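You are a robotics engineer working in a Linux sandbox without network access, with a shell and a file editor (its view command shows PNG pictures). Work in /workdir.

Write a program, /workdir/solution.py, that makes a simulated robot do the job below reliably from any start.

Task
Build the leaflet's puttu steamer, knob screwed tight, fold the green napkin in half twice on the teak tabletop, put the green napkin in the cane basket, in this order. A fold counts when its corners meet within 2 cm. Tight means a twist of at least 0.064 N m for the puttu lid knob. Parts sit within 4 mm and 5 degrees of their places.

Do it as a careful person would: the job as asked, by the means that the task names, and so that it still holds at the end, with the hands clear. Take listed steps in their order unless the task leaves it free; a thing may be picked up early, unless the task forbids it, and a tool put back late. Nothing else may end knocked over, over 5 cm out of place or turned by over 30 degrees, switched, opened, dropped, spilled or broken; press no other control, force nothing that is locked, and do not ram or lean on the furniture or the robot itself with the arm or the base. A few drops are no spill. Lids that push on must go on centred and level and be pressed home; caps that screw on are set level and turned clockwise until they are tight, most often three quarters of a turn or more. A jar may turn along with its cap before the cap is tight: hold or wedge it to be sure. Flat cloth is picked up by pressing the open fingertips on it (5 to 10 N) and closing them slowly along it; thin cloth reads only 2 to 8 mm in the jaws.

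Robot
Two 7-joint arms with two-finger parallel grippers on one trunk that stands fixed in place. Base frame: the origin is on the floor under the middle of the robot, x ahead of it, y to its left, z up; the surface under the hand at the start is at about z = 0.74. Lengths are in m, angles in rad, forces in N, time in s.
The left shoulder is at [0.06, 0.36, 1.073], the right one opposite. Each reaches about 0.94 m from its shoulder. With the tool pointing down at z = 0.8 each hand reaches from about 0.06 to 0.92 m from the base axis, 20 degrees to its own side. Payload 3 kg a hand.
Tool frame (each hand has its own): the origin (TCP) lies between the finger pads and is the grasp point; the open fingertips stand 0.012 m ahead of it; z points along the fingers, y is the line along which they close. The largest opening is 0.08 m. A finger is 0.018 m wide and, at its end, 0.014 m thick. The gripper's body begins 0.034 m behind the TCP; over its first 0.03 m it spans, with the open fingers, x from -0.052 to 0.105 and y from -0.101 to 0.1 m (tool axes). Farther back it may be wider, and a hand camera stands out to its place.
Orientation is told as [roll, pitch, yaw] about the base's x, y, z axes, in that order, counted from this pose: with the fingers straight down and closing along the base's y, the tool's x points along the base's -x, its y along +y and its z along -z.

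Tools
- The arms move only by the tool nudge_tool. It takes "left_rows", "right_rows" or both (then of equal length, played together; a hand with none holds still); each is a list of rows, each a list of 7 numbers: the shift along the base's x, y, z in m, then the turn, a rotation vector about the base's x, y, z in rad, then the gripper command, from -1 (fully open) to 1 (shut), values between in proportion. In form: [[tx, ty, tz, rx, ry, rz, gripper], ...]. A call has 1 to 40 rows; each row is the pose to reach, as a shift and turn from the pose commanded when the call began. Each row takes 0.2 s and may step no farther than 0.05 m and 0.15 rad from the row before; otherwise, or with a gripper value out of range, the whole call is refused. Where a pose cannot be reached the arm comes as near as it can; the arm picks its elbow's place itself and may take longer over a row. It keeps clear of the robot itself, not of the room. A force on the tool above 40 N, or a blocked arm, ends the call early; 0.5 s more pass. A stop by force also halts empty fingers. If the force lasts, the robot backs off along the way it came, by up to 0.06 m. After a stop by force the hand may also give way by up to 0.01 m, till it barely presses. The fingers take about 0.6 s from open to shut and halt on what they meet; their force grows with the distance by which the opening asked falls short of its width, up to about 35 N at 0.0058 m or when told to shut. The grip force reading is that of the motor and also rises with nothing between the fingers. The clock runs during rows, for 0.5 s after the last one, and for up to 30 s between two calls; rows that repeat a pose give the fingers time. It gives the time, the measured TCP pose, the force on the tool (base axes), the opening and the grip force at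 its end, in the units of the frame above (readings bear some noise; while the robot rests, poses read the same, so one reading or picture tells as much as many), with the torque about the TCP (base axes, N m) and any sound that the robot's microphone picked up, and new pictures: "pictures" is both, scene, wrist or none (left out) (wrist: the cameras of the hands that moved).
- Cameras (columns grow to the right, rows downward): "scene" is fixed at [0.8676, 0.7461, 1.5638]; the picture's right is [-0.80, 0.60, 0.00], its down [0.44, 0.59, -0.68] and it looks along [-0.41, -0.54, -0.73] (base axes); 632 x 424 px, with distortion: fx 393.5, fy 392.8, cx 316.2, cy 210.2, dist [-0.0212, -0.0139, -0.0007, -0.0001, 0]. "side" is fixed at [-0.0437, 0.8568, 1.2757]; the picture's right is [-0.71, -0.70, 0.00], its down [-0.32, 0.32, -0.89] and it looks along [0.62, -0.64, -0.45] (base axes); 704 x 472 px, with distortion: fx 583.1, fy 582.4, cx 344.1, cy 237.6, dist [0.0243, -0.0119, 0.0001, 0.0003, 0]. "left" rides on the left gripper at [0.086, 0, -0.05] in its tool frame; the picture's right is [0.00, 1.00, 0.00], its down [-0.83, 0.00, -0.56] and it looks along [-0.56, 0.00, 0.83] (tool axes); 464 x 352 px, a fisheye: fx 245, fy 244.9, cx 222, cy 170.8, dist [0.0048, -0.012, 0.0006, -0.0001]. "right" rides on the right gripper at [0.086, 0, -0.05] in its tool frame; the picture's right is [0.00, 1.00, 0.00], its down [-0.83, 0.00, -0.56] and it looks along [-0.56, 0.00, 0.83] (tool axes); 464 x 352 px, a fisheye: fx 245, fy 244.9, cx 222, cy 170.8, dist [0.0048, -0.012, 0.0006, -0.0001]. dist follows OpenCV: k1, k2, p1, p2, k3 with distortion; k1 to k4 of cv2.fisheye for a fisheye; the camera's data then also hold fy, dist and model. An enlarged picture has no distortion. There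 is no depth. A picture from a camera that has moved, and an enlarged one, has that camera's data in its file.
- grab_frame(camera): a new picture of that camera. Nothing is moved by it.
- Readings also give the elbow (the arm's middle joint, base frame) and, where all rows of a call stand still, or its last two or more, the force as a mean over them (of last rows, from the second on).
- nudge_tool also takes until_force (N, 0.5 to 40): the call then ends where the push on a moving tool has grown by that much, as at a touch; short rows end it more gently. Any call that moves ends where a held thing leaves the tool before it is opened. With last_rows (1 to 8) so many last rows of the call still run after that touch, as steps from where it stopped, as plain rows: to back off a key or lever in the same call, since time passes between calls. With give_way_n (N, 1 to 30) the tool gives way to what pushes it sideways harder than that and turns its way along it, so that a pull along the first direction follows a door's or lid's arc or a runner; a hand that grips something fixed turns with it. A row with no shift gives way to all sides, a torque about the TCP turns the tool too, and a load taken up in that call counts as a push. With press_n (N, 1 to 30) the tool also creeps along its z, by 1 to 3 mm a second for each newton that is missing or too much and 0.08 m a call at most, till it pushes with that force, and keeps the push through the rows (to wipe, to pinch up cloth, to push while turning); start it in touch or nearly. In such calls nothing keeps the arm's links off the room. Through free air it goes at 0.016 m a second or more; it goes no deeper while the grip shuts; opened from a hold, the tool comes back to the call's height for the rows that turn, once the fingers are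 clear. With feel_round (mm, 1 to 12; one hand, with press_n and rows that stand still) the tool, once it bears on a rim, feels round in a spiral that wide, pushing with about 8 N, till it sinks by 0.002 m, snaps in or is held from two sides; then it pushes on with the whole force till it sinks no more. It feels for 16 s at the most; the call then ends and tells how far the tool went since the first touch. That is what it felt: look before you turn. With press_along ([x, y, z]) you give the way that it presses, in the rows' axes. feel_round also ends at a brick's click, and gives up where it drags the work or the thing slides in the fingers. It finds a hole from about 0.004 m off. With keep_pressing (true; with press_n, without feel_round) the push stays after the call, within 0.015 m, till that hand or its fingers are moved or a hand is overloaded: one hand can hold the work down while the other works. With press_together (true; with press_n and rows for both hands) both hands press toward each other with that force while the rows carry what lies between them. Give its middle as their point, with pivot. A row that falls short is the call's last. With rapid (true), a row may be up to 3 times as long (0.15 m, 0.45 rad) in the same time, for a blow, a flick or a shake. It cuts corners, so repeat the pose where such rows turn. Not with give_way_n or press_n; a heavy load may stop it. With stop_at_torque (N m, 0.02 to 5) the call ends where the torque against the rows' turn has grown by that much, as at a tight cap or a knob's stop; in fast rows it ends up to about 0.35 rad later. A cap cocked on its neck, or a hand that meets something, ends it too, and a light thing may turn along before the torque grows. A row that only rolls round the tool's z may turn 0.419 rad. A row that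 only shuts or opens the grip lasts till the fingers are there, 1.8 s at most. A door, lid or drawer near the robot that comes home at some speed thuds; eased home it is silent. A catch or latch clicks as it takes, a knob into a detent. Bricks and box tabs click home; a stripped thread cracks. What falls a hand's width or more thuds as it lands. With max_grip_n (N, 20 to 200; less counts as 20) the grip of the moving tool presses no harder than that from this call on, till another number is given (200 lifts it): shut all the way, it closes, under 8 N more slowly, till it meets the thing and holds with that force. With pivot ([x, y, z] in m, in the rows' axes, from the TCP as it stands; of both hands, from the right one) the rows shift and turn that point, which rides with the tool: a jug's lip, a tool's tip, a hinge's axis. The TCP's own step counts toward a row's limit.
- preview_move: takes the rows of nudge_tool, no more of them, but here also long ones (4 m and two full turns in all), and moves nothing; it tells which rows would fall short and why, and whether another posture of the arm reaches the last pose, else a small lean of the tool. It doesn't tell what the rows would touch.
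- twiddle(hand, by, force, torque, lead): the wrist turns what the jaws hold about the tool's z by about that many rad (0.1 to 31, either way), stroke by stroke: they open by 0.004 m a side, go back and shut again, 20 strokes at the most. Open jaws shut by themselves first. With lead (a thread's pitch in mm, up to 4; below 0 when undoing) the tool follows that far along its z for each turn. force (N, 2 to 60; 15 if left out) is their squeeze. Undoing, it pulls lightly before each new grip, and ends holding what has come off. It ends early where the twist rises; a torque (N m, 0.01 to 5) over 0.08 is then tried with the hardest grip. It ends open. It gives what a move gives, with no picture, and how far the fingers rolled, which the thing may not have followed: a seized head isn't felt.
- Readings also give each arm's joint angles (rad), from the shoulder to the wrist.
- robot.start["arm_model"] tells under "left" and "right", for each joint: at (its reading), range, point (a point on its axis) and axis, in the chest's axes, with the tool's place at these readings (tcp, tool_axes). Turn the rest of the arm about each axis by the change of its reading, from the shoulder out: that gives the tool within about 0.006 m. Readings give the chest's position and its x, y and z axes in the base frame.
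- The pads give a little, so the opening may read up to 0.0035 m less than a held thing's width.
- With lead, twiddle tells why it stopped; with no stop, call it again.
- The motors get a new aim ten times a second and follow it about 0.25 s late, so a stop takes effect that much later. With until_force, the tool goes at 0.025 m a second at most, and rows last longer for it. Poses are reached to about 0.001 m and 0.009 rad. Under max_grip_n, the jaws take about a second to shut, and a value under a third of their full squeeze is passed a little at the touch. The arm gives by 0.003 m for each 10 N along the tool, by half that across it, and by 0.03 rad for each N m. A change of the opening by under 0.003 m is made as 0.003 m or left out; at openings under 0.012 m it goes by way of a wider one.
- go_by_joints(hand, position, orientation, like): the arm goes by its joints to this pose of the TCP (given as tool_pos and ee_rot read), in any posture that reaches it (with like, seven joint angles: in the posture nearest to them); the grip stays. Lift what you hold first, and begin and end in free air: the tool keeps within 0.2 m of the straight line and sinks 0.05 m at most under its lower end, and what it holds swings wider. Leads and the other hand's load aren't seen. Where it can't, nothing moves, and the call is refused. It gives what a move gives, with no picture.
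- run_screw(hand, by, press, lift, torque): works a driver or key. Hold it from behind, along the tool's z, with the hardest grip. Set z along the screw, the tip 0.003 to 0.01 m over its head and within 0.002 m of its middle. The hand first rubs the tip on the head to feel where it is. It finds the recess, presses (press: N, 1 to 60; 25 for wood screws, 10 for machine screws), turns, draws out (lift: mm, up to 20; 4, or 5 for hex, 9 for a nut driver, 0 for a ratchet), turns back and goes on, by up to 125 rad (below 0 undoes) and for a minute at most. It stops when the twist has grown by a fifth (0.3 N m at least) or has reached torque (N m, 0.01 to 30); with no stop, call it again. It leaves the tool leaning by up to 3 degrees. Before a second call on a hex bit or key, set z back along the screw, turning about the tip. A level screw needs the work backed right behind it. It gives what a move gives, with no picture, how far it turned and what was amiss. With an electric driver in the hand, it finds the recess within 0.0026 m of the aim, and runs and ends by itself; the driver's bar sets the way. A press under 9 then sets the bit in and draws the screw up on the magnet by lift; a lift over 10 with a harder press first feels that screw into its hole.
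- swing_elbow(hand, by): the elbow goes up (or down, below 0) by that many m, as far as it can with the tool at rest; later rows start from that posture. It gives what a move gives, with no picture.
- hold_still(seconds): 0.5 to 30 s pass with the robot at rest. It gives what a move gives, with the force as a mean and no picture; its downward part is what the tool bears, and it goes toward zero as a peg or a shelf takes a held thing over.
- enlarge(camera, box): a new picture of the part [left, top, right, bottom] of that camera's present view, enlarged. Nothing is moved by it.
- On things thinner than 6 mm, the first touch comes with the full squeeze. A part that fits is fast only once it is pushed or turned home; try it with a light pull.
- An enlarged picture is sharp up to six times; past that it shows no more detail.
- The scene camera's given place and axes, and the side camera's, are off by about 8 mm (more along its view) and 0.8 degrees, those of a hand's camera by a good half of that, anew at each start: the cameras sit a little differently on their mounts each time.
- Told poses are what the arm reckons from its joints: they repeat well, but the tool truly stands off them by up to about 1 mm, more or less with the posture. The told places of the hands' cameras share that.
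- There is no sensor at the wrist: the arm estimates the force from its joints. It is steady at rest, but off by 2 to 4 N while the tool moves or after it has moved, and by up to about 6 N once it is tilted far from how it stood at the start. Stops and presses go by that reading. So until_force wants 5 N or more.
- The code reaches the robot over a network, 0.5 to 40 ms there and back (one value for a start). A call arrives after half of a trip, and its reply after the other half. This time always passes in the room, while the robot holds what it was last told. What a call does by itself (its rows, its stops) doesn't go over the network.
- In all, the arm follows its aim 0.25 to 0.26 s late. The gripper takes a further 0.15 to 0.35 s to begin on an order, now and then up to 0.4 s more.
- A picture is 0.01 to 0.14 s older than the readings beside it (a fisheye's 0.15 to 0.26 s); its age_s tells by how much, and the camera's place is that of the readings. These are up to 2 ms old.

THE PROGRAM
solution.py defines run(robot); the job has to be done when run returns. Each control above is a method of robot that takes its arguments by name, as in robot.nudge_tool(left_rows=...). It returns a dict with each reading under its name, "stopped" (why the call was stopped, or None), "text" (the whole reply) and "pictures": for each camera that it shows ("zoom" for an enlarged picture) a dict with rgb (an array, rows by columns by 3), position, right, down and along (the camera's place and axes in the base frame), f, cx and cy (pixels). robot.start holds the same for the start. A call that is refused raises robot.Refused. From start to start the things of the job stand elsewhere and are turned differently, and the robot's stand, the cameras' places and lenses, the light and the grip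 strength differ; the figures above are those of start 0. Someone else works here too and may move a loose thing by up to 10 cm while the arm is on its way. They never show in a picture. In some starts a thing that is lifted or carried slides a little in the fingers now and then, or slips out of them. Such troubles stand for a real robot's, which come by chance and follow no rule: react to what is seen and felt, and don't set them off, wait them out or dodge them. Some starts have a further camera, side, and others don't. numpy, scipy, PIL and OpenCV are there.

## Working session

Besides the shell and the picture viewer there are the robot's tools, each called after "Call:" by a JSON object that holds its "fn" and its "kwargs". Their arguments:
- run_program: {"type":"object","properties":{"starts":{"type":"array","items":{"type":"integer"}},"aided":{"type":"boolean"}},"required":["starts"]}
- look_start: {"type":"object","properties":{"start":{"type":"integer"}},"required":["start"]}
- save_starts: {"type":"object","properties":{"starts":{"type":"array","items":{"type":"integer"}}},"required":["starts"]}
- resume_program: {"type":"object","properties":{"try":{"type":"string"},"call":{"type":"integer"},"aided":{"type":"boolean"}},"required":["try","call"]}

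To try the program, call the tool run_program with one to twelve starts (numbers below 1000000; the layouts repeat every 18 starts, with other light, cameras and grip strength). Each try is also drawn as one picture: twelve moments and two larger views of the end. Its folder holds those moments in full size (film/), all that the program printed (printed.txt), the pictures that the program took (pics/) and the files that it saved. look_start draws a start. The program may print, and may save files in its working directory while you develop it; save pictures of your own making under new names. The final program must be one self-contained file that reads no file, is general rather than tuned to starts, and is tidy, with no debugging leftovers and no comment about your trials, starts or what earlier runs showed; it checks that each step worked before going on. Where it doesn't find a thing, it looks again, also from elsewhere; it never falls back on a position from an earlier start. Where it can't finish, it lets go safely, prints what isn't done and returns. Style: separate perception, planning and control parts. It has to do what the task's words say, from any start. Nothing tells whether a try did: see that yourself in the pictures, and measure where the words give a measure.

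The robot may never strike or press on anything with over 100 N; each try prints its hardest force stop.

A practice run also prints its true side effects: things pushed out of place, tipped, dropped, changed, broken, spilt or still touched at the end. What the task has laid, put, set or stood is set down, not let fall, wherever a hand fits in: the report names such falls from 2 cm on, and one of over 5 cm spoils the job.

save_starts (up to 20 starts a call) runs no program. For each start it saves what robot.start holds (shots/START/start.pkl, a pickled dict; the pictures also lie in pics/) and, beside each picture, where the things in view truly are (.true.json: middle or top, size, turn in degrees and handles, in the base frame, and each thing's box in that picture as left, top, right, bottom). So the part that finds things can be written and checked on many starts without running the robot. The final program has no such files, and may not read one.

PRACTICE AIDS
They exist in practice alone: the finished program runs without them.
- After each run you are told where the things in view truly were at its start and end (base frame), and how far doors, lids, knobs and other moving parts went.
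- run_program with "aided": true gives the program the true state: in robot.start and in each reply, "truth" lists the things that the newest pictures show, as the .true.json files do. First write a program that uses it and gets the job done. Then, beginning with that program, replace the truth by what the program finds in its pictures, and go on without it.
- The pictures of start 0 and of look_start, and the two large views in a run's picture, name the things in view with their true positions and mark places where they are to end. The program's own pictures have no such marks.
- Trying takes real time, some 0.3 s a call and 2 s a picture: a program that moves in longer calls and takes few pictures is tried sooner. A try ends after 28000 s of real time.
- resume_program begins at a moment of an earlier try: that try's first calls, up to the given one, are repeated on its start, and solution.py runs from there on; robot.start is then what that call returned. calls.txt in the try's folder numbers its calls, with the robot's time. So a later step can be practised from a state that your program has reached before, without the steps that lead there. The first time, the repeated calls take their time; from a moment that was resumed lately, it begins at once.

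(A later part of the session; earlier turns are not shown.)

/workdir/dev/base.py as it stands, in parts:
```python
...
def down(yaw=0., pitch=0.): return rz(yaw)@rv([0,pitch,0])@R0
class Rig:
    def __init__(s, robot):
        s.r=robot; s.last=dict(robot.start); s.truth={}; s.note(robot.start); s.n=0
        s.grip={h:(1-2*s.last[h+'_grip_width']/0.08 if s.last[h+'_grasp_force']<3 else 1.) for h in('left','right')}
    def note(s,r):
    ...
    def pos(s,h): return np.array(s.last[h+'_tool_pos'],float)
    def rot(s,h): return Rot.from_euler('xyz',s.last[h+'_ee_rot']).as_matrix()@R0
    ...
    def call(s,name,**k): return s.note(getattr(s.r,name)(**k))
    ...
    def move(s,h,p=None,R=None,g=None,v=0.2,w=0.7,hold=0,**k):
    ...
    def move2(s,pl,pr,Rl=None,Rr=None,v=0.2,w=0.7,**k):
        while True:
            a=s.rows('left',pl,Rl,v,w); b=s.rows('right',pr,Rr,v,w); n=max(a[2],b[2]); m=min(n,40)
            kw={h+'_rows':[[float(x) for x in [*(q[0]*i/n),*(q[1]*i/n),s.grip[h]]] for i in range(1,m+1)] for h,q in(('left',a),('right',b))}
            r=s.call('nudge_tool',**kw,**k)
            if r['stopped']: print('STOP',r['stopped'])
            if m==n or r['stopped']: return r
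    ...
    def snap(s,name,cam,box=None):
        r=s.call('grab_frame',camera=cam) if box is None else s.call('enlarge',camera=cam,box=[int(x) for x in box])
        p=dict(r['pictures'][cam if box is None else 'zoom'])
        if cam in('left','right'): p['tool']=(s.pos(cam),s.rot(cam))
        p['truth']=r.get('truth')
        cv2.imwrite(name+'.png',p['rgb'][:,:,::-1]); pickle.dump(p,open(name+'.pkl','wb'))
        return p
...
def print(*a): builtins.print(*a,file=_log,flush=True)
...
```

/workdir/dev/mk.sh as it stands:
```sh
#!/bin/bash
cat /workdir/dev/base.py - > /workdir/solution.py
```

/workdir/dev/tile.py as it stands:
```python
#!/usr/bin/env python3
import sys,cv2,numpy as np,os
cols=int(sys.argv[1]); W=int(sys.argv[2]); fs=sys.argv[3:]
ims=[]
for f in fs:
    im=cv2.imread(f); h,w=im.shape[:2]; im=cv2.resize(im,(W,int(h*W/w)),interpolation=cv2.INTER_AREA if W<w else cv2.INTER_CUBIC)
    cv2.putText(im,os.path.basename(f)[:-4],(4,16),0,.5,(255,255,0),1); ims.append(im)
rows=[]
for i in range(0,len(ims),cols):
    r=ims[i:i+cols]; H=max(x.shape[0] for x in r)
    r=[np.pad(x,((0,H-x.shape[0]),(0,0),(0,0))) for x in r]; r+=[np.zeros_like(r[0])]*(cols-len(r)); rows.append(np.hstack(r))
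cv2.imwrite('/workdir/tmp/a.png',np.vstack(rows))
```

Call:
{"fn": "run_program", "kwargs": {"starts": [0,4,6,9,12,15,16,17], "aided": true}}

```text
start 0: the program ran to its end; ended at 40 s after 23 calls; force stops 0; side effects: green napkin is still touched; picture: runs/006_start0/film.png
truly, at the start (base frame, m): puttu pot middle [0.541, 0.308, 0.799], turned -25.0 degrees; steam nozzle middle [0.374, 0.277, 0.772], turned 92.0 degrees; sieve disc middle [0.659, 0.395, 0.764], turned 101.0 degrees; puttu cup lid middle [0.563, 0.477, 0.77], turned -167.0 degrees; puttu cup middle [0.405, 0.494, 0.781], turned 59.0 degrees; puttu lid knob middle [0.397, 0.352, 0.759], turned -100.0 degrees; green napkin middle [0.493, -0.021, 0.764], its own corners [[0.524, -0.028, 0.741], [0.47, 0.065, 0.741], [0.427, 0.028, 0.757], [0.575, -0.16, 0.754]], 18% lying open; teak tabletop top [0.685, 0.003, 0.74], turned -90.0 degrees; cane basket top [0.485, -0.307, 0.745], turned -97.0 degrees; yellow prep board middle [0.497, 0.361, 0.745], turned -88.0 degrees; puttu steamer leaflet middle [0.845, 0.402, 0.873], turned -75.0 degrees; cane basket middle [0.485, -0.307, 0.757], turned -97.0 degrees
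truly, at the end (base frame, m): puttu pot middle [0.541, 0.308, 0.799], turned -25.0 degrees; steam nozzle middle [0.374, 0.277, 0.772], turned 92.0 degrees; sieve disc middle [0.659, 0.395, 0.764], turned 101.0 degrees; puttu cup lid middle [0.563, 0.477, 0.77], turned -167.0 degrees; puttu cup middle [0.405, 0.494, 0.781], turned 59.0 degrees; puttu lid knob middle [0.397, 0.352, 0.759], turned -100.0 degrees; green napkin middle [0.72, -0.009, 0.904], its own corners [[0.761, 0.096, 0.831], [0.71, -0.037, 0.741], [0.674, 0.048, 0.83], [0.722, -0.003, 1.143]], 12% lying open; teak tabletop top [0.685, 0.003, 0.74], turned -90.0 degrees; cane basket top [0.485, -0.307, 0.745], turned -97.0 degrees; yellow prep board middle [0.497, 0.361, 0.745], turned -88.0 degrees

start 4: the program ran to its end; ended at 40 s after 23 calls; force stops 0; side effects: green napkin is still touched; picture: runs/006_start4/film.png
truly, at the start (base frame, m): puttu pot middle [0.436, 0.377, 0.799], turned -89.0 degrees; steam nozzle middle [0.293, 0.362, 0.772], turned -133.0 degrees; sieve disc middle [0.595, 0.319, 0.764], turned 137.0 degrees; puttu cup lid middle [0.579, 0.486, 0.77], turned -108.0 degrees; puttu cup middle [0.362, 0.573, 0.781], turned 54.0 degrees; puttu lid knob middle [0.3, 0.446, 0.759], turned 91.0 degrees; green napkin middle [0.431, 0.057, 0.762], its own corners [[0.456, 0.057, 0.741], [0.423, 0.158, 0.741], [0.382, 0.112, 0.771], [0.447, -0.089, 0.741]], 23% lying open; teak tabletop top [0.635, 0.103, 0.74], turned -90.0 degrees; cane basket top [0.417, -0.27, 0.745], turned -77.0 degrees; yellow prep board middle [0.435, 0.437, 0.745], turned -89.0 degrees; puttu steamer leaflet middle [0.785, 0.503, 0.873], turned -97.0 degrees
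truly, at the end (base frame, m): puttu pot middle [0.436, 0.377, 0.799], turned -89.0 degrees; steam nozzle middle [0.293, 0.362, 0.772], turned -133.0 degrees; sieve disc middle [0.595, 0.319, 0.764], turned 137.0 degrees; puttu cup lid middle [0.579, 0.486, 0.77], turned -108.0 degrees; puttu cup middle [0.362, 0.573, 0.781], turned 54.0 degrees; puttu lid knob middle [0.3, 0.446, 0.759], turned 91.0 degrees; green napkin middle [0.665, 0.046, 0.956], its own corners [[0.663, 0.104, 0.84], [0.619, 0.092, 0.741], [0.729, 0.016, 0.894], [0.683, 0.073, 1.124]], 13% lying open; teak tabletop top [0.635, 0.103, 0.74], turned -90.0 degrees; cane basket top [0.417, -0.27, 0.745], turned -77.0 degrees; yellow prep board middle [0.435, 0.437, 0.745], turned -89.0 degrees; rice cake steamer leaflet middle [0.934, 0.103, 1.553], turned -90.0 degrees; puttu steamer leaflet middle [0.785, 0.503, 0.873], turned -97.0 degrees

start 6: the program crashed; ended at 0 s after 1 calls; force stops 0; side effects: none; picture: runs/006_start6/film.png
truly, at the start (base frame, m): puttu pot middle [0.529, 0.281, 0.799], turned 168.0 degrees; steam nozzle middle [0.344, 0.236, 0.772], turned 178.0 degrees; sieve disc middle [0.643, 0.299, 0.764], turned 45.0 degrees; puttu cup lid middle [0.604, 0.462, 0.77], turned 48.0 degrees; puttu cup middle [0.43, 0.474, 0.781], turned -150.0 degrees; puttu lid knob middle [0.367, 0.347, 0.759], turned -88.0 degrees; green napkin middle [0.537, -0.062, 0.766], its own corners [[0.569, -0.07, 0.74], [0.563, 0.037, 0.741], [0.505, 0.014, 0.749], [0.549, -0.2, 0.756]], 22% lying open; teak tabletop top [0.685, 0.003, 0.74], turned -90.0 degrees; cane basket top [0.482, -0.298, 0.745], turned -86.0 degrees; yellow prep board middle [0.484,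 0.35, 0.745], turned -94.0 degrees; cane basket middle [0.482, -0.298, 0.757], turned -86.0 degrees
truly, at the end (base frame, m): puttu pot middle [0.529, 0.281, 0.799], turned 168.0 degrees; steam nozzle middle [0.344, 0.236, 0.772], turned 178.0 degrees; sieve disc middle [0.643, 0.299, 0.764], turned 45.0 degrees; puttu cup lid middle [0.604, 0.462, 0.77], turned 48.0 degrees; puttu cup middle [0.43, 0.474, 0.781], turned -150.0 degrees; puttu lid knob middle [0.367, 0.347, 0.759], turned -88.0 degrees; green napkin middle [0.537, -0.062, 0.766], its own corners [[0.569, -0.07, 0.74], [0.563, 0.037, 0.741], [0.505, 0.014, 0.749], [0.549, -0.2, 0.756]], 22% lying open; teak tabletop top [0.685, 0.003, 0.74], turned -90.0 degrees; cane basket top [0.482, -0.298, 0.745], turned -86.0 degrees; yellow prep board middle [0.484, 0.35, 0.745], turned -94.0 degrees; cane basket middle [0.482, -0.298, 0.757], turned -86.0 degrees
Traceback (most recent call last):
  File "solution.py", line 108, in run
    g.move('left',[0.45,0.55,1.1],down())
    ~~~~~~^^^^^^^^^^^^^^^^^^^^^^^^^^^^^^^
  File "solution.py", line 34, in move
    r=s.call('nudge_tool',**{h+'_rows':[[float(x) for x in q] for q in rows]},**k)
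  File "solution.py", line 21, in call
    def call(s,name,**k): return s.note(getattr(s.r,name)(**k))
                                        ~~~~~~~~~~~~~~~~~^^^^^
Refused: -1.0025 is not a number from -1 to 1

start 9: the program ran to its end; ended at 41 s after 23 calls; force stops 0; side effects: green napkin is still touched; picture: runs/006_start9/film.png
truly, at the start (base frame, m): puttu pot middle [0.572, 0.367, 0.799], turned 49.0 degrees; steam nozzle middle [0.427, 0.366, 0.772], turned 94.0 degrees; sieve disc middle [0.71, 0.441, 0.764], turned 108.0 degrees; puttu cup lid middle [0.626, 0.566, 0.77], turned -162.0 degrees; puttu cup middle [0.486, 0.523, 0.781], turned -176.0 degrees; puttu lid knob middle [0.378, 0.434, 0.759], turned -135.0 degrees; green napkin middle [0.516, 0.071, 0.76], its own corners [[0.542, 0.069, 0.741], [0.518, 0.167, 0.741], [0.463, 0.123, 0.759], [0.549, -0.071, 0.741]], 21% lying open; teak tabletop top [0.735, 0.103, 0.74], turned -90.0 degrees; cane basket top [0.532, -0.24, 0.745], turned -88.0 degrees; cane basket middle [0.532, -0.24, 0.757], turned -88.0 degrees; yellow prep board middle [0.546, 0.455, 0.745], turned -86.0 degrees
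truly, at the end (base frame, m): puttu pot middle [0.572, 0.367, 0.799], turned 49.0 degrees; steam nozzle middle [0.427, 0.366, 0.772], turned 94.0 degrees; sieve disc middle [0.71, 0.441, 0.764], turned 108.0 degrees; puttu cup lid middle [0.626, 0.566, 0.77], turned -162.0 degrees; puttu cup middle [0.486, 0.523, 0.781], turned -176.0 degrees; puttu lid knob middle [0.378, 0.434, 0.759], turned -135.0 degrees; green napkin middle [0.698, 0.031, 0.877], its own corners [[0.783, 0.099, 0.758], [0.563, -0.002, 0.741], [0.763, 0.061, 0.824], [0.731, 0.05, 1.04]], 18% lying open; teak tabletop top [0.735, 0.103, 0.74], turned -90.0 degrees; cane basket top [0.532, -0.24, 0.745], turned -88.0 degrees; yellow prep board middle [0.546, 0.455, 0.745], turned -86.0 degrees

start 12: the program ran to its end; ended at 47 s after 23 calls; force stops 0; side effects: green napkin is still touched; picture: runs/006_start12/film.png
truly, at the start (base frame, m): puttu pot middle [0.471, 0.278, 0.799], turned 174.0 degrees; steam nozzle middle [0.28, 0.29, 0.772], turned -165.0 degrees; sieve disc middle [0.613, 0.263, 0.761], turned -156.0 degrees; puttu cup lid middle [0.592, 0.365, 0.77], turned -89.0 degrees; puttu cup middle [0.4, 0.495, 0.781], turned -113.0 degrees; puttu lid knob middle [0.264, 0.491, 0.754], turned 38.0 degrees; green napkin middle [0.526, 0.031, 0.764], its own corners [[0.553, 0.036, 0.741], [0.48, 0.116, 0.745], [0.478, 0.102, 0.751], [0.563, -0.119, 0.741]], 23% lying open; teak tabletop top [0.635, 0.053, 0.74], turned -90.0 degrees; cane basket top [0.431, -0.327, 0.745], turned -90.0 degrees; yellow prep board middle [0.445, 0.402, 0.745], turned -90.0 degrees; puttu steamer leaflet middle [0.805, 0.445, 0.873], turned -81.0 degrees; cane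 basket middle [0.431, -0.327, 0.757], turned -90.0 degrees
truly, at the end (base frame, m): puttu pot middle [0.471, 0.278, 0.799], turned 174.0 degrees; steam nozzle middle [0.28, 0.29, 0.772], turned -165.0 degrees; sieve disc middle [0.613, 0.263, 0.761], turned -156.0 degrees; puttu cup lid middle [0.592, 0.365, 0.77], turned -89.0 degrees; puttu cup middle [0.4, 0.495, 0.781], turned -113.0 degrees; puttu lid knob middle [0.264, 0.491, 0.754], turned 38.0 degrees; green napkin middle [0.489, 0.004, 0.749], its own corners [[0.594, 0.072, 0.762], [0.615, -0.012, 0.743], [0.499, 0.023, 0.741], [0.311, 0.023, 0.75]], 48% lying open; teak tabletop top [0.635, 0.053, 0.74], turned -90.0 degrees; cane basket top [0.431, -0.327, 0.745], turned -90.0 degrees; cane basket middle [0.431, -0.327, 0.757], turned -90.0 degrees; yellow prep board middle [0.445, 0.402, 0.745], turned -90.0 degrees

start 15: the program ran to its end; ended at 33 s after 23 calls; force stops 0; side effects: green napkin is still touched; picture: runs/006_start15/film.png
truly, at the start (base frame, m): puttu pot middle [0.472, 0.388, 0.799], turned 10.0 degrees; steam nozzle middle [0.31, 0.431, 0.772], turned -10.0 degrees; sieve disc middle [0.597, 0.576, 0.764], turned 146.0 degrees; puttu cup lid middle [0.499, 0.593, 0.77], turned 10.0 degrees; puttu cup middle [0.282, 0.604, 0.781], turned 26.0 degrees; puttu lid knob middle [0.519, 0.509, 0.759], turned 87.0 degrees; green napkin middle [0.551, 0.16, 0.759], its own corners [[0.571, 0.157, 0.741], [0.549, 0.264, 0.741], [0.488, 0.208, 0.754], [0.574, 0.016, 0.741]], 23% lying open; teak tabletop top [0.635, 0.153, 0.74], turned -90.0 degrees; cane basket top [0.441, -0.157, 0.745], turned -58.0 degrees; yellow prep board middle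 [0.445, 0.507, 0.745], turned -80.0 degrees; cane basket middle [0.441, -0.157, 0.757], turned -58.0 degrees
truly, at the end (base frame, m): puttu pot middle [0.472, 0.388, 0.799], turned 10.0 degrees; steam nozzle middle [0.31, 0.431, 0.772], turned -10.0 degrees; sieve disc middle [0.597, 0.576, 0.764], turned 146.0 degrees; puttu cup lid middle [0.499, 0.593, 0.77], turned 10.0 degrees; puttu cup middle [0.282, 0.604, 0.781], turned 26.0 degrees; puttu lid knob middle [0.519, 0.509, 0.759], turned 87.0 degrees; green napkin middle [0.653, 0.101, 0.899], its own corners [[0.711, 0.191, 0.782], [0.551, 0.143, 0.741], [0.709, 0.108, 0.854], [0.692, 0.127, 1.062]], 16% lying open; teak tabletop top [0.635, 0.153, 0.74], turned -90.0 degrees; cane basket top [0.441, -0.157, 0.745], turned -58.0 degrees; yellow prep board middle [0.445, 0.507, 0.745], turned -80.0 degrees

start 16: the program ran to its end; ended at 38 s after 23 calls; force stops 0; side effects: green napkin is still touched; picture: runs/006_start16/film.png
truly, at the start (base frame, m): puttu pot middle [0.469, 0.363, 0.799], turned 178.0 degrees; steam nozzle middle [0.337, 0.349, 0.772], turned -133.0 degrees; sieve disc middle [0.649, 0.443, 0.764], turned 110.0 degrees; puttu cup lid middle [0.576, 0.571, 0.77], turned 149.0 degrees; puttu cup middle [0.404, 0.566, 0.781], turned -74.0 degrees; puttu lid knob middle [0.32, 0.468, 0.759], turned -145.0 degrees; green napkin middle [0.502, 0.124, 0.765], its own corners [[0.527, 0.111, 0.741], [0.502, 0.224, 0.741], [0.442, 0.183, 0.774], [0.534, -0.045, 0.743]], 21% lying open; teak tabletop top [0.685, 0.103, 0.74], turned -90.0 degrees; cane basket top [0.502, -0.266, 0.745], turned -87.0 degrees; yellow prep board middle [0.489, 0.456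, 0.745], turned -87.0 degrees; puttu steamer leaflet middle [0.822, 0.495, 0.873], turned -87.0 degrees; cane basket middle [0.502, -0.266, 0.757], turned -87.0 degrees
truly, at the end (base frame, m): puttu pot middle [0.469, 0.363, 0.799], turned 178.0 degrees; steam nozzle middle [0.337, 0.349, 0.772], turned -133.0 degrees; sieve disc middle [0.649, 0.443, 0.764], turned 110.0 degrees; puttu cup lid middle [0.576, 0.571, 0.77], turned 149.0 degrees; puttu cup middle [0.404, 0.566, 0.781], turned -74.0 degrees; puttu lid knob middle [0.32, 0.468, 0.759], turned -145.0 degrees; green napkin middle [0.692, 0.043, 0.885], its own corners [[0.756, 0.039, 0.802], [0.569, 0.042, 0.741], [0.704, 0.064, 0.814], [0.705, 0.051, 1.103]], 18% lying open; teak tabletop top [0.685, 0.103, 0.74], turned -90.0 degrees; cane basket top [0.502, -0.266, 0.745], turned -87.0 degrees; yellow prep board middle [0.489, 0.456, 0.745], turned -87.0 degrees

start 17: the program ran to its end; ended at 42 s after 23 calls; force stops 0; side effects: green napkin is still touched; picture: runs/006_start17/film.png
truly, at the start (base frame, m): puttu pot middle [0.486, 0.387, 0.799], turned 114.0 degrees; steam nozzle middle [0.317, 0.36, 0.769], turned 177.0 degrees; sieve disc middle [0.602, 0.468, 0.764], turned 158.0 degrees; puttu cup lid middle [0.555, 0.597, 0.77], turned 130.0 degrees; puttu cup middle [0.392, 0.681, 0.764], turned 27.0 degrees; puttu lid knob middle [0.281, 0.462, 0.759], turned -101.0 degrees; green napkin middle [0.512, 0.13, 0.758], its own corners [[0.518, 0.119, 0.744], [0.529, 0.221, 0.741], [0.464, 0.174, 0.745], [0.554, -0.022, 0.741]], 26% lying open; teak tabletop top [0.635, 0.153, 0.74], turned -90.0 degrees; cane basket top [0.415, -0.217, 0.745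], turned -89.0 degrees; yellow prep board middle [0.445, 0.502, 0.745], turned -90.0 degrees; cane basket middle [0.415, -0.217, 0.757], turned -89.0 degrees; puttu steamer leaflet middle [0.757, 0.585, 0.873], turned -87.0 degrees
truly, at the end (base frame, m): puttu pot middle [0.486, 0.387, 0.799], turned 114.0 degrees; steam nozzle middle [0.317, 0.36, 0.769], turned 177.0 degrees; sieve disc middle [0.602, 0.468, 0.764], turned 158.0 degrees; puttu cup lid middle [0.555, 0.597, 0.77], turned 130.0 degrees; puttu cup middle [0.392, 0.681, 0.764], turned 27.0 degrees; puttu lid knob middle [0.281, 0.462, 0.759], turned -101.0 degrees; green napkin middle [0.661, 0.075, 0.889], its own corners [[0.71, 0.062, 0.807], [0.571, 0.03, 0.741], [0.636, 0.064, 0.812], [0.678, 0.082, 1.104]], 16% lying open; teak tabletop top [0.635, 0.153, 0.74], turned -90.0 degrees; cane basket top [0.415, -0.217, 0.745], turned -89.0 degrees; yellow prep board middle [0.445, 0.502, 0.745], turned -90.0 degrees; puttu steamer leaflet middle [0.757, 0.585, 0.873], turned -87.0 degrees
```

```bash
cd /workdir/runs; tail -qn1 006*/log.txt | awk '{print $NF}'; ../dev/tile.py 6 270 006_start{0,4,6,9,12,15,16,17}/a{0,1,2}.png
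```

```text
153.25128316879272
173.27256202697754
134.543315410614
134.03341221809387
137.4206907749176
137.8676860332489
155.11184406280518[ WARN:0@0.061] global loadsave.cpp:275 findDecoder imread_('006_start6/a0.png'): can't open/read file: check file path/integrity
Traceback (most recent call last):
  File "/workdir/runs/../dev/tile.py", line 6, in <module>
    im=cv2.imread(f); h,w=im.shape[:2]; im=cv2.resize(im,(W,int(h*W/w)),interpolation=cv2.INTER_AREA if W<w else cv2.INTER_CUBIC)
                          ^^^^^^^^
AttributeError: 'NoneType' object has no attribute 'shape'
```

View /workdir/tmp/a.png

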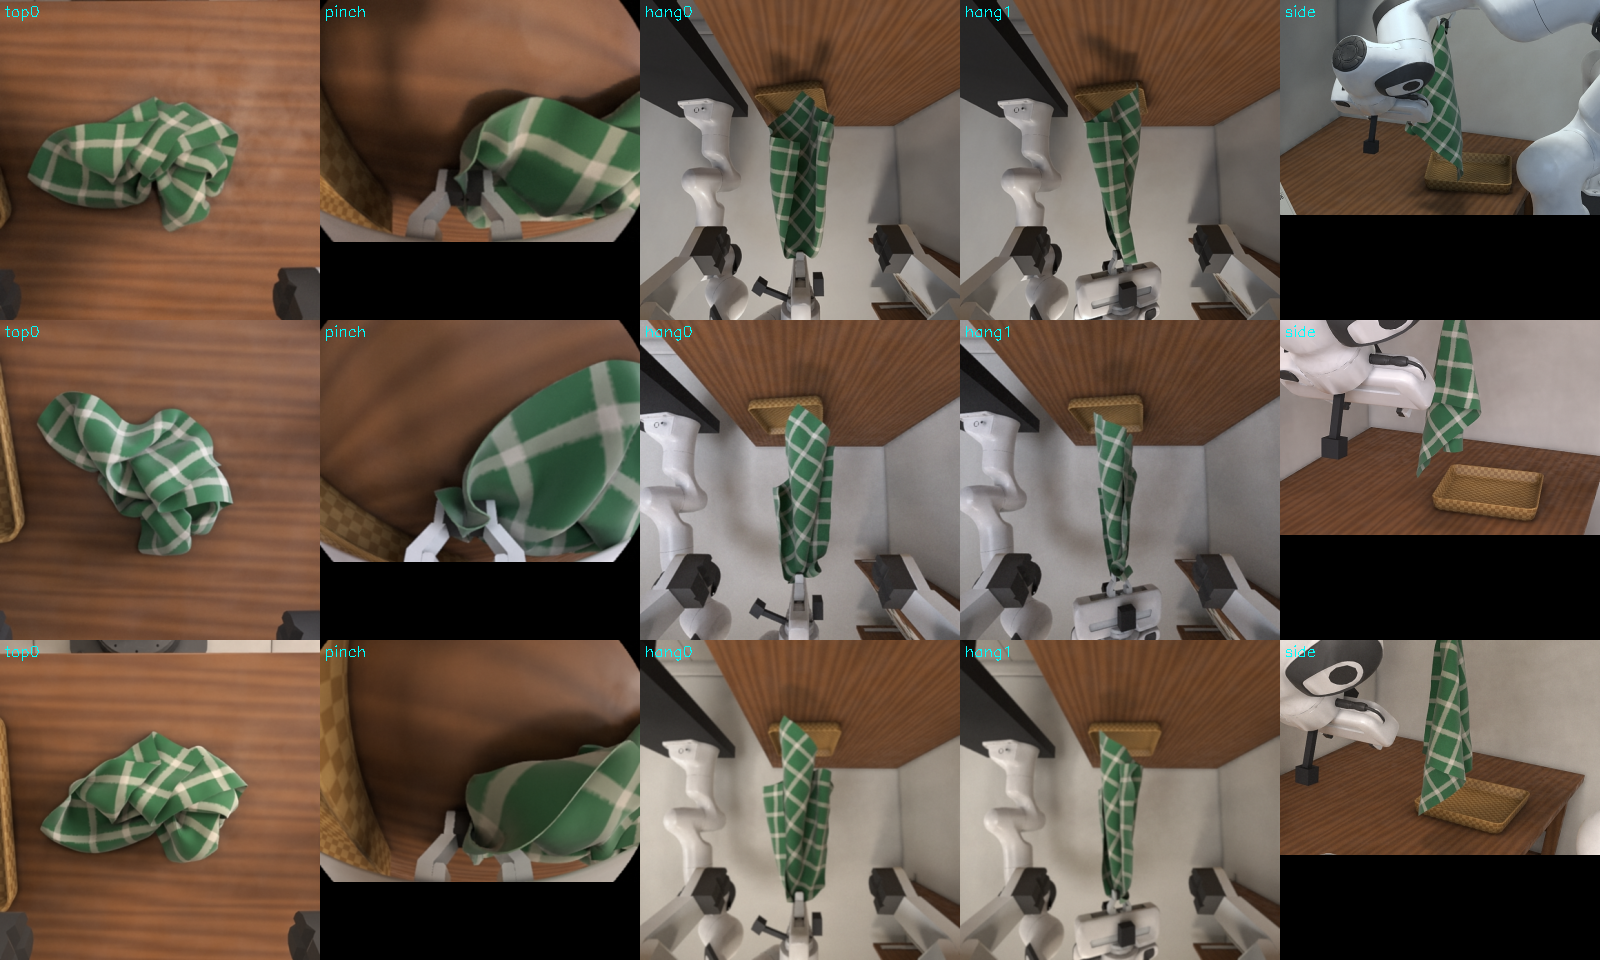

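```bash
cd /workdir/runs; sed -i 's/^fs=.*//; s/fs=sys.argv\[3:\]/fs=[f for f in sys.argv[3:] if os.path.exists(f)]/' ../dev/tile.py; ../dev/tile.py 6 250 006_start{0,4,9,12,15,16,17}/a{0,1,2}.png; cut -c1-20,190-420 006_start9/log.txt;  cut -c1-20,190-420 006_start12/log.txt
```

```text
STOP stopped in row 
pinch right t 10.7 p
a0 {'name': 'green ncorners': [[0.781, 0.101, 0.755], [0.563, -0.002, 0.741], [0.762, 0.061, 0.82], [0.731, 0.05, 1.036]], 'lies_open': 0.18} [0.722  0.0447 1.071 ] 0.002 85.84585571289062
a1 {'name': 'green norners': [[0.78, 0.101, 0.756], [0.563, -0.002, 0.741], [0.762, 0.063, 0.822], [0.731, 0.05, 1.038]], 'lies_open': 0.18} [0.7215 0.0446 1.0722] 0.002 126.02830600738525
a2 {'name': 'green ncorners': [[0.782, 0.099, 0.758], [0.563, -0.002, 0.741], [0.761, 0.061, 0.823], [0.731, 0.049, 1.04]], 'lies_open': 0.18} [0.7217 0.0442 1.0742] 0.002 155.11184406280518
STOP stopped in row 
pinch right t 10.4 p
a0 {'name': 'green norners': [[0.712, 0.014, 0.873], [0.652, -0.003, 0.741], [0.648, -0.04, 0.89], [0.701, 0.007, 1.158]], 'lies_open': 0.13} [ 0.7001 -0.0026  1.1857] 0.0022 81.24152135848999
a1 {'name': 'green nners': [[0.714, 0.017, 0.867], [0.651, -0.004, 0.741], [0.645, -0.034, 0.884], [0.703, 0.009, 1.152]], 'lies_open': 0.13} [ 0.7016 -0.0001  1.18  ] 0.0022 121.53599071502686
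a2 {'name': 'green ncorners': [[0.594, 0.072, 0.762], [0.615, -0.012, 0.743], [0.499, 0.023, 0.741], [0.311, 0.023, 0.75]], 'lies_open': 0.48} [0.295  0.0077 0.7751] 0.0018 173.27256202697754
```

View /workdir/tmp/a.png

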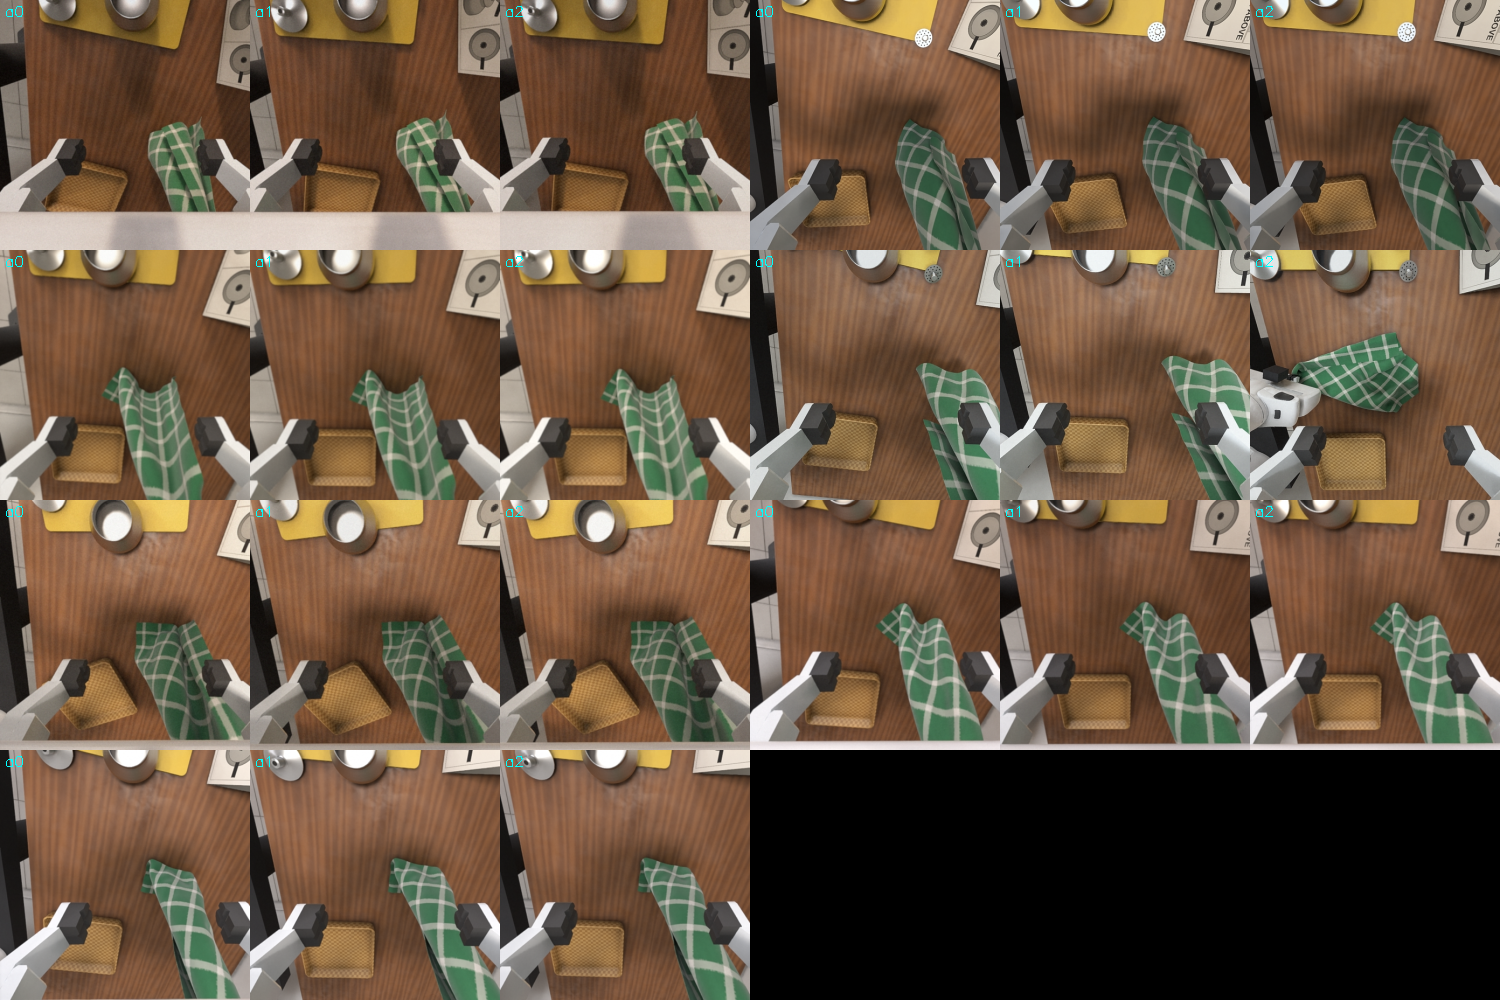

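```bash
cd /workdir; sed -i "s/s.grip={h:(1-2\*s.last\[h+'_grip_width'\]\/0.08 if/s.grip={h:(max(-1,1-2*s.last[h+'_grip_width']\/0.08) if/" dev/base.py; dev/mk.sh <<'EOF'
def run(robot):
    g=Rig(robot)
    def pv(h,p,R):
        d=np.array(p)-g.pos(h); t=Rot.from_matrix(R@g.rot(h).T).as_rotvec()
        r=robot.preview_move(**{h+'_rows':[[*map(float,d),*map(float,t),-1]]}); print(p,[k for k in r],r['text'])
    pv('left',[.293,.362,.79],down())
    pv('left',[.293,.362,.79],down(0,.3))
    pv('left',[.264,.491,.77],down(0))
    pv('left',[.6,.3,.9],down(0))
    pv('left',[.9,.3,1.2],down(0))
    pv('left',[.6,-.02,1.1],down(0))
    r=g.move('right',[.8,.1,1.24],down()); print(r['text'],[k for k in r])
    r=g.call('nudge_tool',right_rows=[[0,0,0,0,0,0,-1]]); print(r['text'])
    g.move('right',[.5,-.2,1.0],down())
    r=g.move('left',[.5,.15,1.0],down(np.pi/2));g.move('right',[.5,-.15,1.0],down(-np.pi/2)); 
    r=g.move2([.5,.03,1.0],[.5,-.03,1.0]); print(r['text'])
    g.move2([.5,.25,1.0],[.5,-.25,1.0])
    r=g.move2(None,None,down(0),down(0));r=g.move2(None,None,down(-np.pi/2),down(np.pi/2))
    r=g.move2([.5,.03,1.0],[.5,-.03,1.0]); print(r['text'])
    g.snap('close','scene')
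    g.move2([.5,.3,1.0],[.5,-.25,1.0])
    g.move('left',[.25,.36,.95],down()); r=g.move('left',[.25,.36,.88],down()); print(r['text'])
EOF
```

```text
(no output)
```

Call:
{"fn": "run_program", "kwargs": {"starts": [5]}}

```text
start 5: the program ran to its end; ended at 31 s after 20 calls; force stops 0; side effects: none; picture: runs/007_start5/film.png
truly, at the start (base frame, m): puttu pot middle [0.574, 0.43, 0.799], turned 26.0 degrees; steam nozzle middle [0.416, 0.428, 0.772], turned 41.0 degrees; sieve disc middle [0.715, 0.513, 0.764], turned -10.0 degrees; puttu cup lid middle [0.68, 0.638, 0.77], turned -54.0 degrees; puttu cup middle [0.506, 0.624, 0.781], turned 25.0 degrees; puttu lid knob middle [0.445, 0.526, 0.759], turned 91.0 degrees; green napkin middle [0.624, 0.117, 0.765], its own corners [[0.627, 0.113, 0.741], [0.631, 0.212, 0.741], [0.575, 0.182, 0.768], [0.641, -0.019, 0.797]], 18% lying open; teak tabletop top [0.785, 0.153, 0.74], turned -90.0 degrees; cane basket top [0.651, -0.132, 0.745], turned -107.0 degrees; cane basket middle [0.651, -0.132, 0.757], turned -107.0 degrees; yellow prep board middle [0.58, 0.518, 0.745], turned -89.0 degrees
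truly, at the end (base frame, m): puttu pot middle [0.574, 0.43, 0.799], turned 26.0 degrees; steam nozzle middle [0.416, 0.428, 0.772], turned 41.0 degrees; sieve disc middle [0.715, 0.513, 0.764], turned -10.0 degrees; puttu cup lid middle [0.68, 0.638, 0.77], turned -54.0 degrees; puttu cup middle [0.506, 0.624, 0.781], turned 25.0 degrees; puttu lid knob middle [0.445, 0.526, 0.759], turned 91.0 degrees; green napkin middle [0.624, 0.117, 0.765], its own corners [[0.627, 0.113, 0.741], [0.631, 0.212, 0.741], [0.575, 0.182, 0.768], [0.641, -0.019, 0.797]], 18% lying open; teak tabletop top [0.785, 0.153, 0.74], turned -90.0 degrees; cane basket top [0.651, -0.132, 0.745], turned -107.0 degrees; cane basket middle [0.651, -0.132, 0.757], turned -107.0 degrees; yellow prep board middle [0.58, 0.518, 0.745], turned -89.0 degrees
```

```bash
cd /workdir/runs; grep -v -e chest -e torque -e grasp_force -e grip_width -e elbow: -e wrist_force 007*/log.txt
```

```text
[0.293, 0.362, 0.79] ['stopped', 'text', 'left hand would fall short', 'pictures'] left hand would fall short: row 1 (row 1: joint 4 at its end (1 is at the shoulder); short by 0.064 m and 0.0 rad; another posture of the arm reaches the last pose)
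[0.293, 0.362, 0.79] ['stopped', 'text', 'every row is in reach', 'pictures'] every row is in reach
[0.264, 0.491, 0.77] ['stopped', 'text', 'every row is in reach', 'pictures'] every row is in reach
[0.6, 0.3, 0.9] ['stopped', 'text', 'every row is in reach', 'pictures'] every row is in reach
[0.9, 0.3, 1.2] ['stopped', 'text', 'left hand would fall short', 'pictures'] left hand would fall short: row 1 (row 1: the arm is stretched; short by 0.111 m and 0.0 rad; no clear posture reaches the last pose from here)
[0.6, -0.02, 1.1] ['stopped', 'text', 'left hand would fall short', 'pictures'] left hand would fall short: row 1 (row 1: the arm would meet the other arm; short by 0.121 m and 0.0 rad; no clear posture reaches the last pose from here)
time: 1.6
left_tool_pos: [0.3935, 0.4914, 1.0463]
left_ee_rot: [0.0, -0.002, 0.002]
left_joint angles: [-0.401, -0.567, 0.026, 2.688, 0.016, 1.019, -0.387]
right_tool_pos: [0.7092, 0.0212, 1.1418]
right_ee_rot: [0.0, -0.002, 0.0]
right_joint angles: [0.513, 0.927, 0.063, 0.459, -0.052, 1.756, 0.541]
right hand out of reach, approached as far as the arm can: row 3 (row 3: the arm is stretched; short by 0.007 m and 0.0 rad)
right joints allow a turn about the tool's z of: [1.571, -4.189]
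time: 2.3
left_tool_pos: [0.3934, 0.4913, 1.0464]
left_ee_rot: [0.0, 0.0, 0.002]
left_mean force: [1.73, -1.11, 0.12]
left_joint angles: [-0.401, -0.567, 0.026, 2.688, 0.016, 1.019, -0.387]
right_tool_pos: [0.7089, 0.0207, 1.1417]
right_ee_rot: [-0.002, 0.0, 0.0]
right_mean force: [-1.21, 1.37, 0.48]
right_joint angles: [0.513, 0.927, 0.063, 0.459, -0.052, 1.758, 0.541]
right joints allow a turn about the tool's z of: [1.571, -4.189]
STOP stopped in row 3 (left hand): the arm was blocked (hand on the other arm); the commanded pose is now the measured one
time: 14.0
left_tool_pos: [0.5059, 0.1038, 0.9983]
left_ee_rot: [0.004, 0.056, 1.571]
left_joint angles: [-0.747, -0.063, 1.251, 2.299, 0.148, 0.845, 1.977]
left hand out of reach, approached as far as the arm can: row 3 (row 3: the arm would meet the other arm; short by 0.021 m and 0.0 rad)
right_tool_pos: [0.5054, -0.1061, 0.9971]
right_ee_rot: [-0.005, 0.045, -1.585]
right_joint angles: [-0.963, -0.173, 1.452, 2.295, 0.283, 0.869, 1.89]
right hand out of reach, approached as far as the arm can: row 3 (row 3: the arm would meet the other arm; short by 0.021 m and 0.0 rad)
left joints allow a turn about the tool's z of: [5.585, -0.349]
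right joints allow a turn about the tool's z of: [0.524, -5.585]
stops so far: 1
stopped in row 3 (left hand): the arm was blocked (hand on the other arm); the commanded pose is now the measured one
time: 25.7
left_tool_pos: [0.5021, 0.0562, 0.9987]
left_ee_rot: [0.002, -0.014, -1.571]
left_joint angles: [2.342, -0.351, -1.689, 2.192, -0.422, 0.941, -0.668]
left hand out of reach, approached as far as the arm can: row 6 (row 6: the arm would meet the other arm; short by 0.021 m and 0.0 rad)
right_tool_pos: [0.5019, -0.047, 0.9986]
right_ee_rot: [0.009, -0.019, 1.562]
right_joint angles: [-0.175, 0.091, 0.794, 2.189, -0.058, 0.885, -0.908]
right hand out of reach, approached as far as the arm can: row 6 (row 6: the arm would meet the other arm; short by 0.012 m and 0.0 rad)
left joints allow a turn about the tool's z of: [3.316, 0.0]
right joints allow a turn about the tool's z of: [0.873, -3.316]
stops so far: 1
time: 31.1
left_tool_pos: [0.3009, 0.3466, 0.9609]
left_ee_rot: [0.0, 0.005, -0.321]
left_joint angles: [0.958, -1.51, -1.073, 3.032, -1.066, 1.567, 0.541]
left hand out of reach, approached as far as the arm can: row 1 (row 1: the arm would meet the robot's body; short by 0.032 m and 0.105 rad)
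right_tool_pos: [0.4983, -0.2455, 1.0018]
right_ee_rot: [0.002, -0.002, 1.562]
right_joint angles: [-0.346, -0.229, 0.595, 2.473, 0.169, 0.866, -1.435]
left joints allow a turn about the tool's z of: [0.175, -1.396]
stops so far: 1
```

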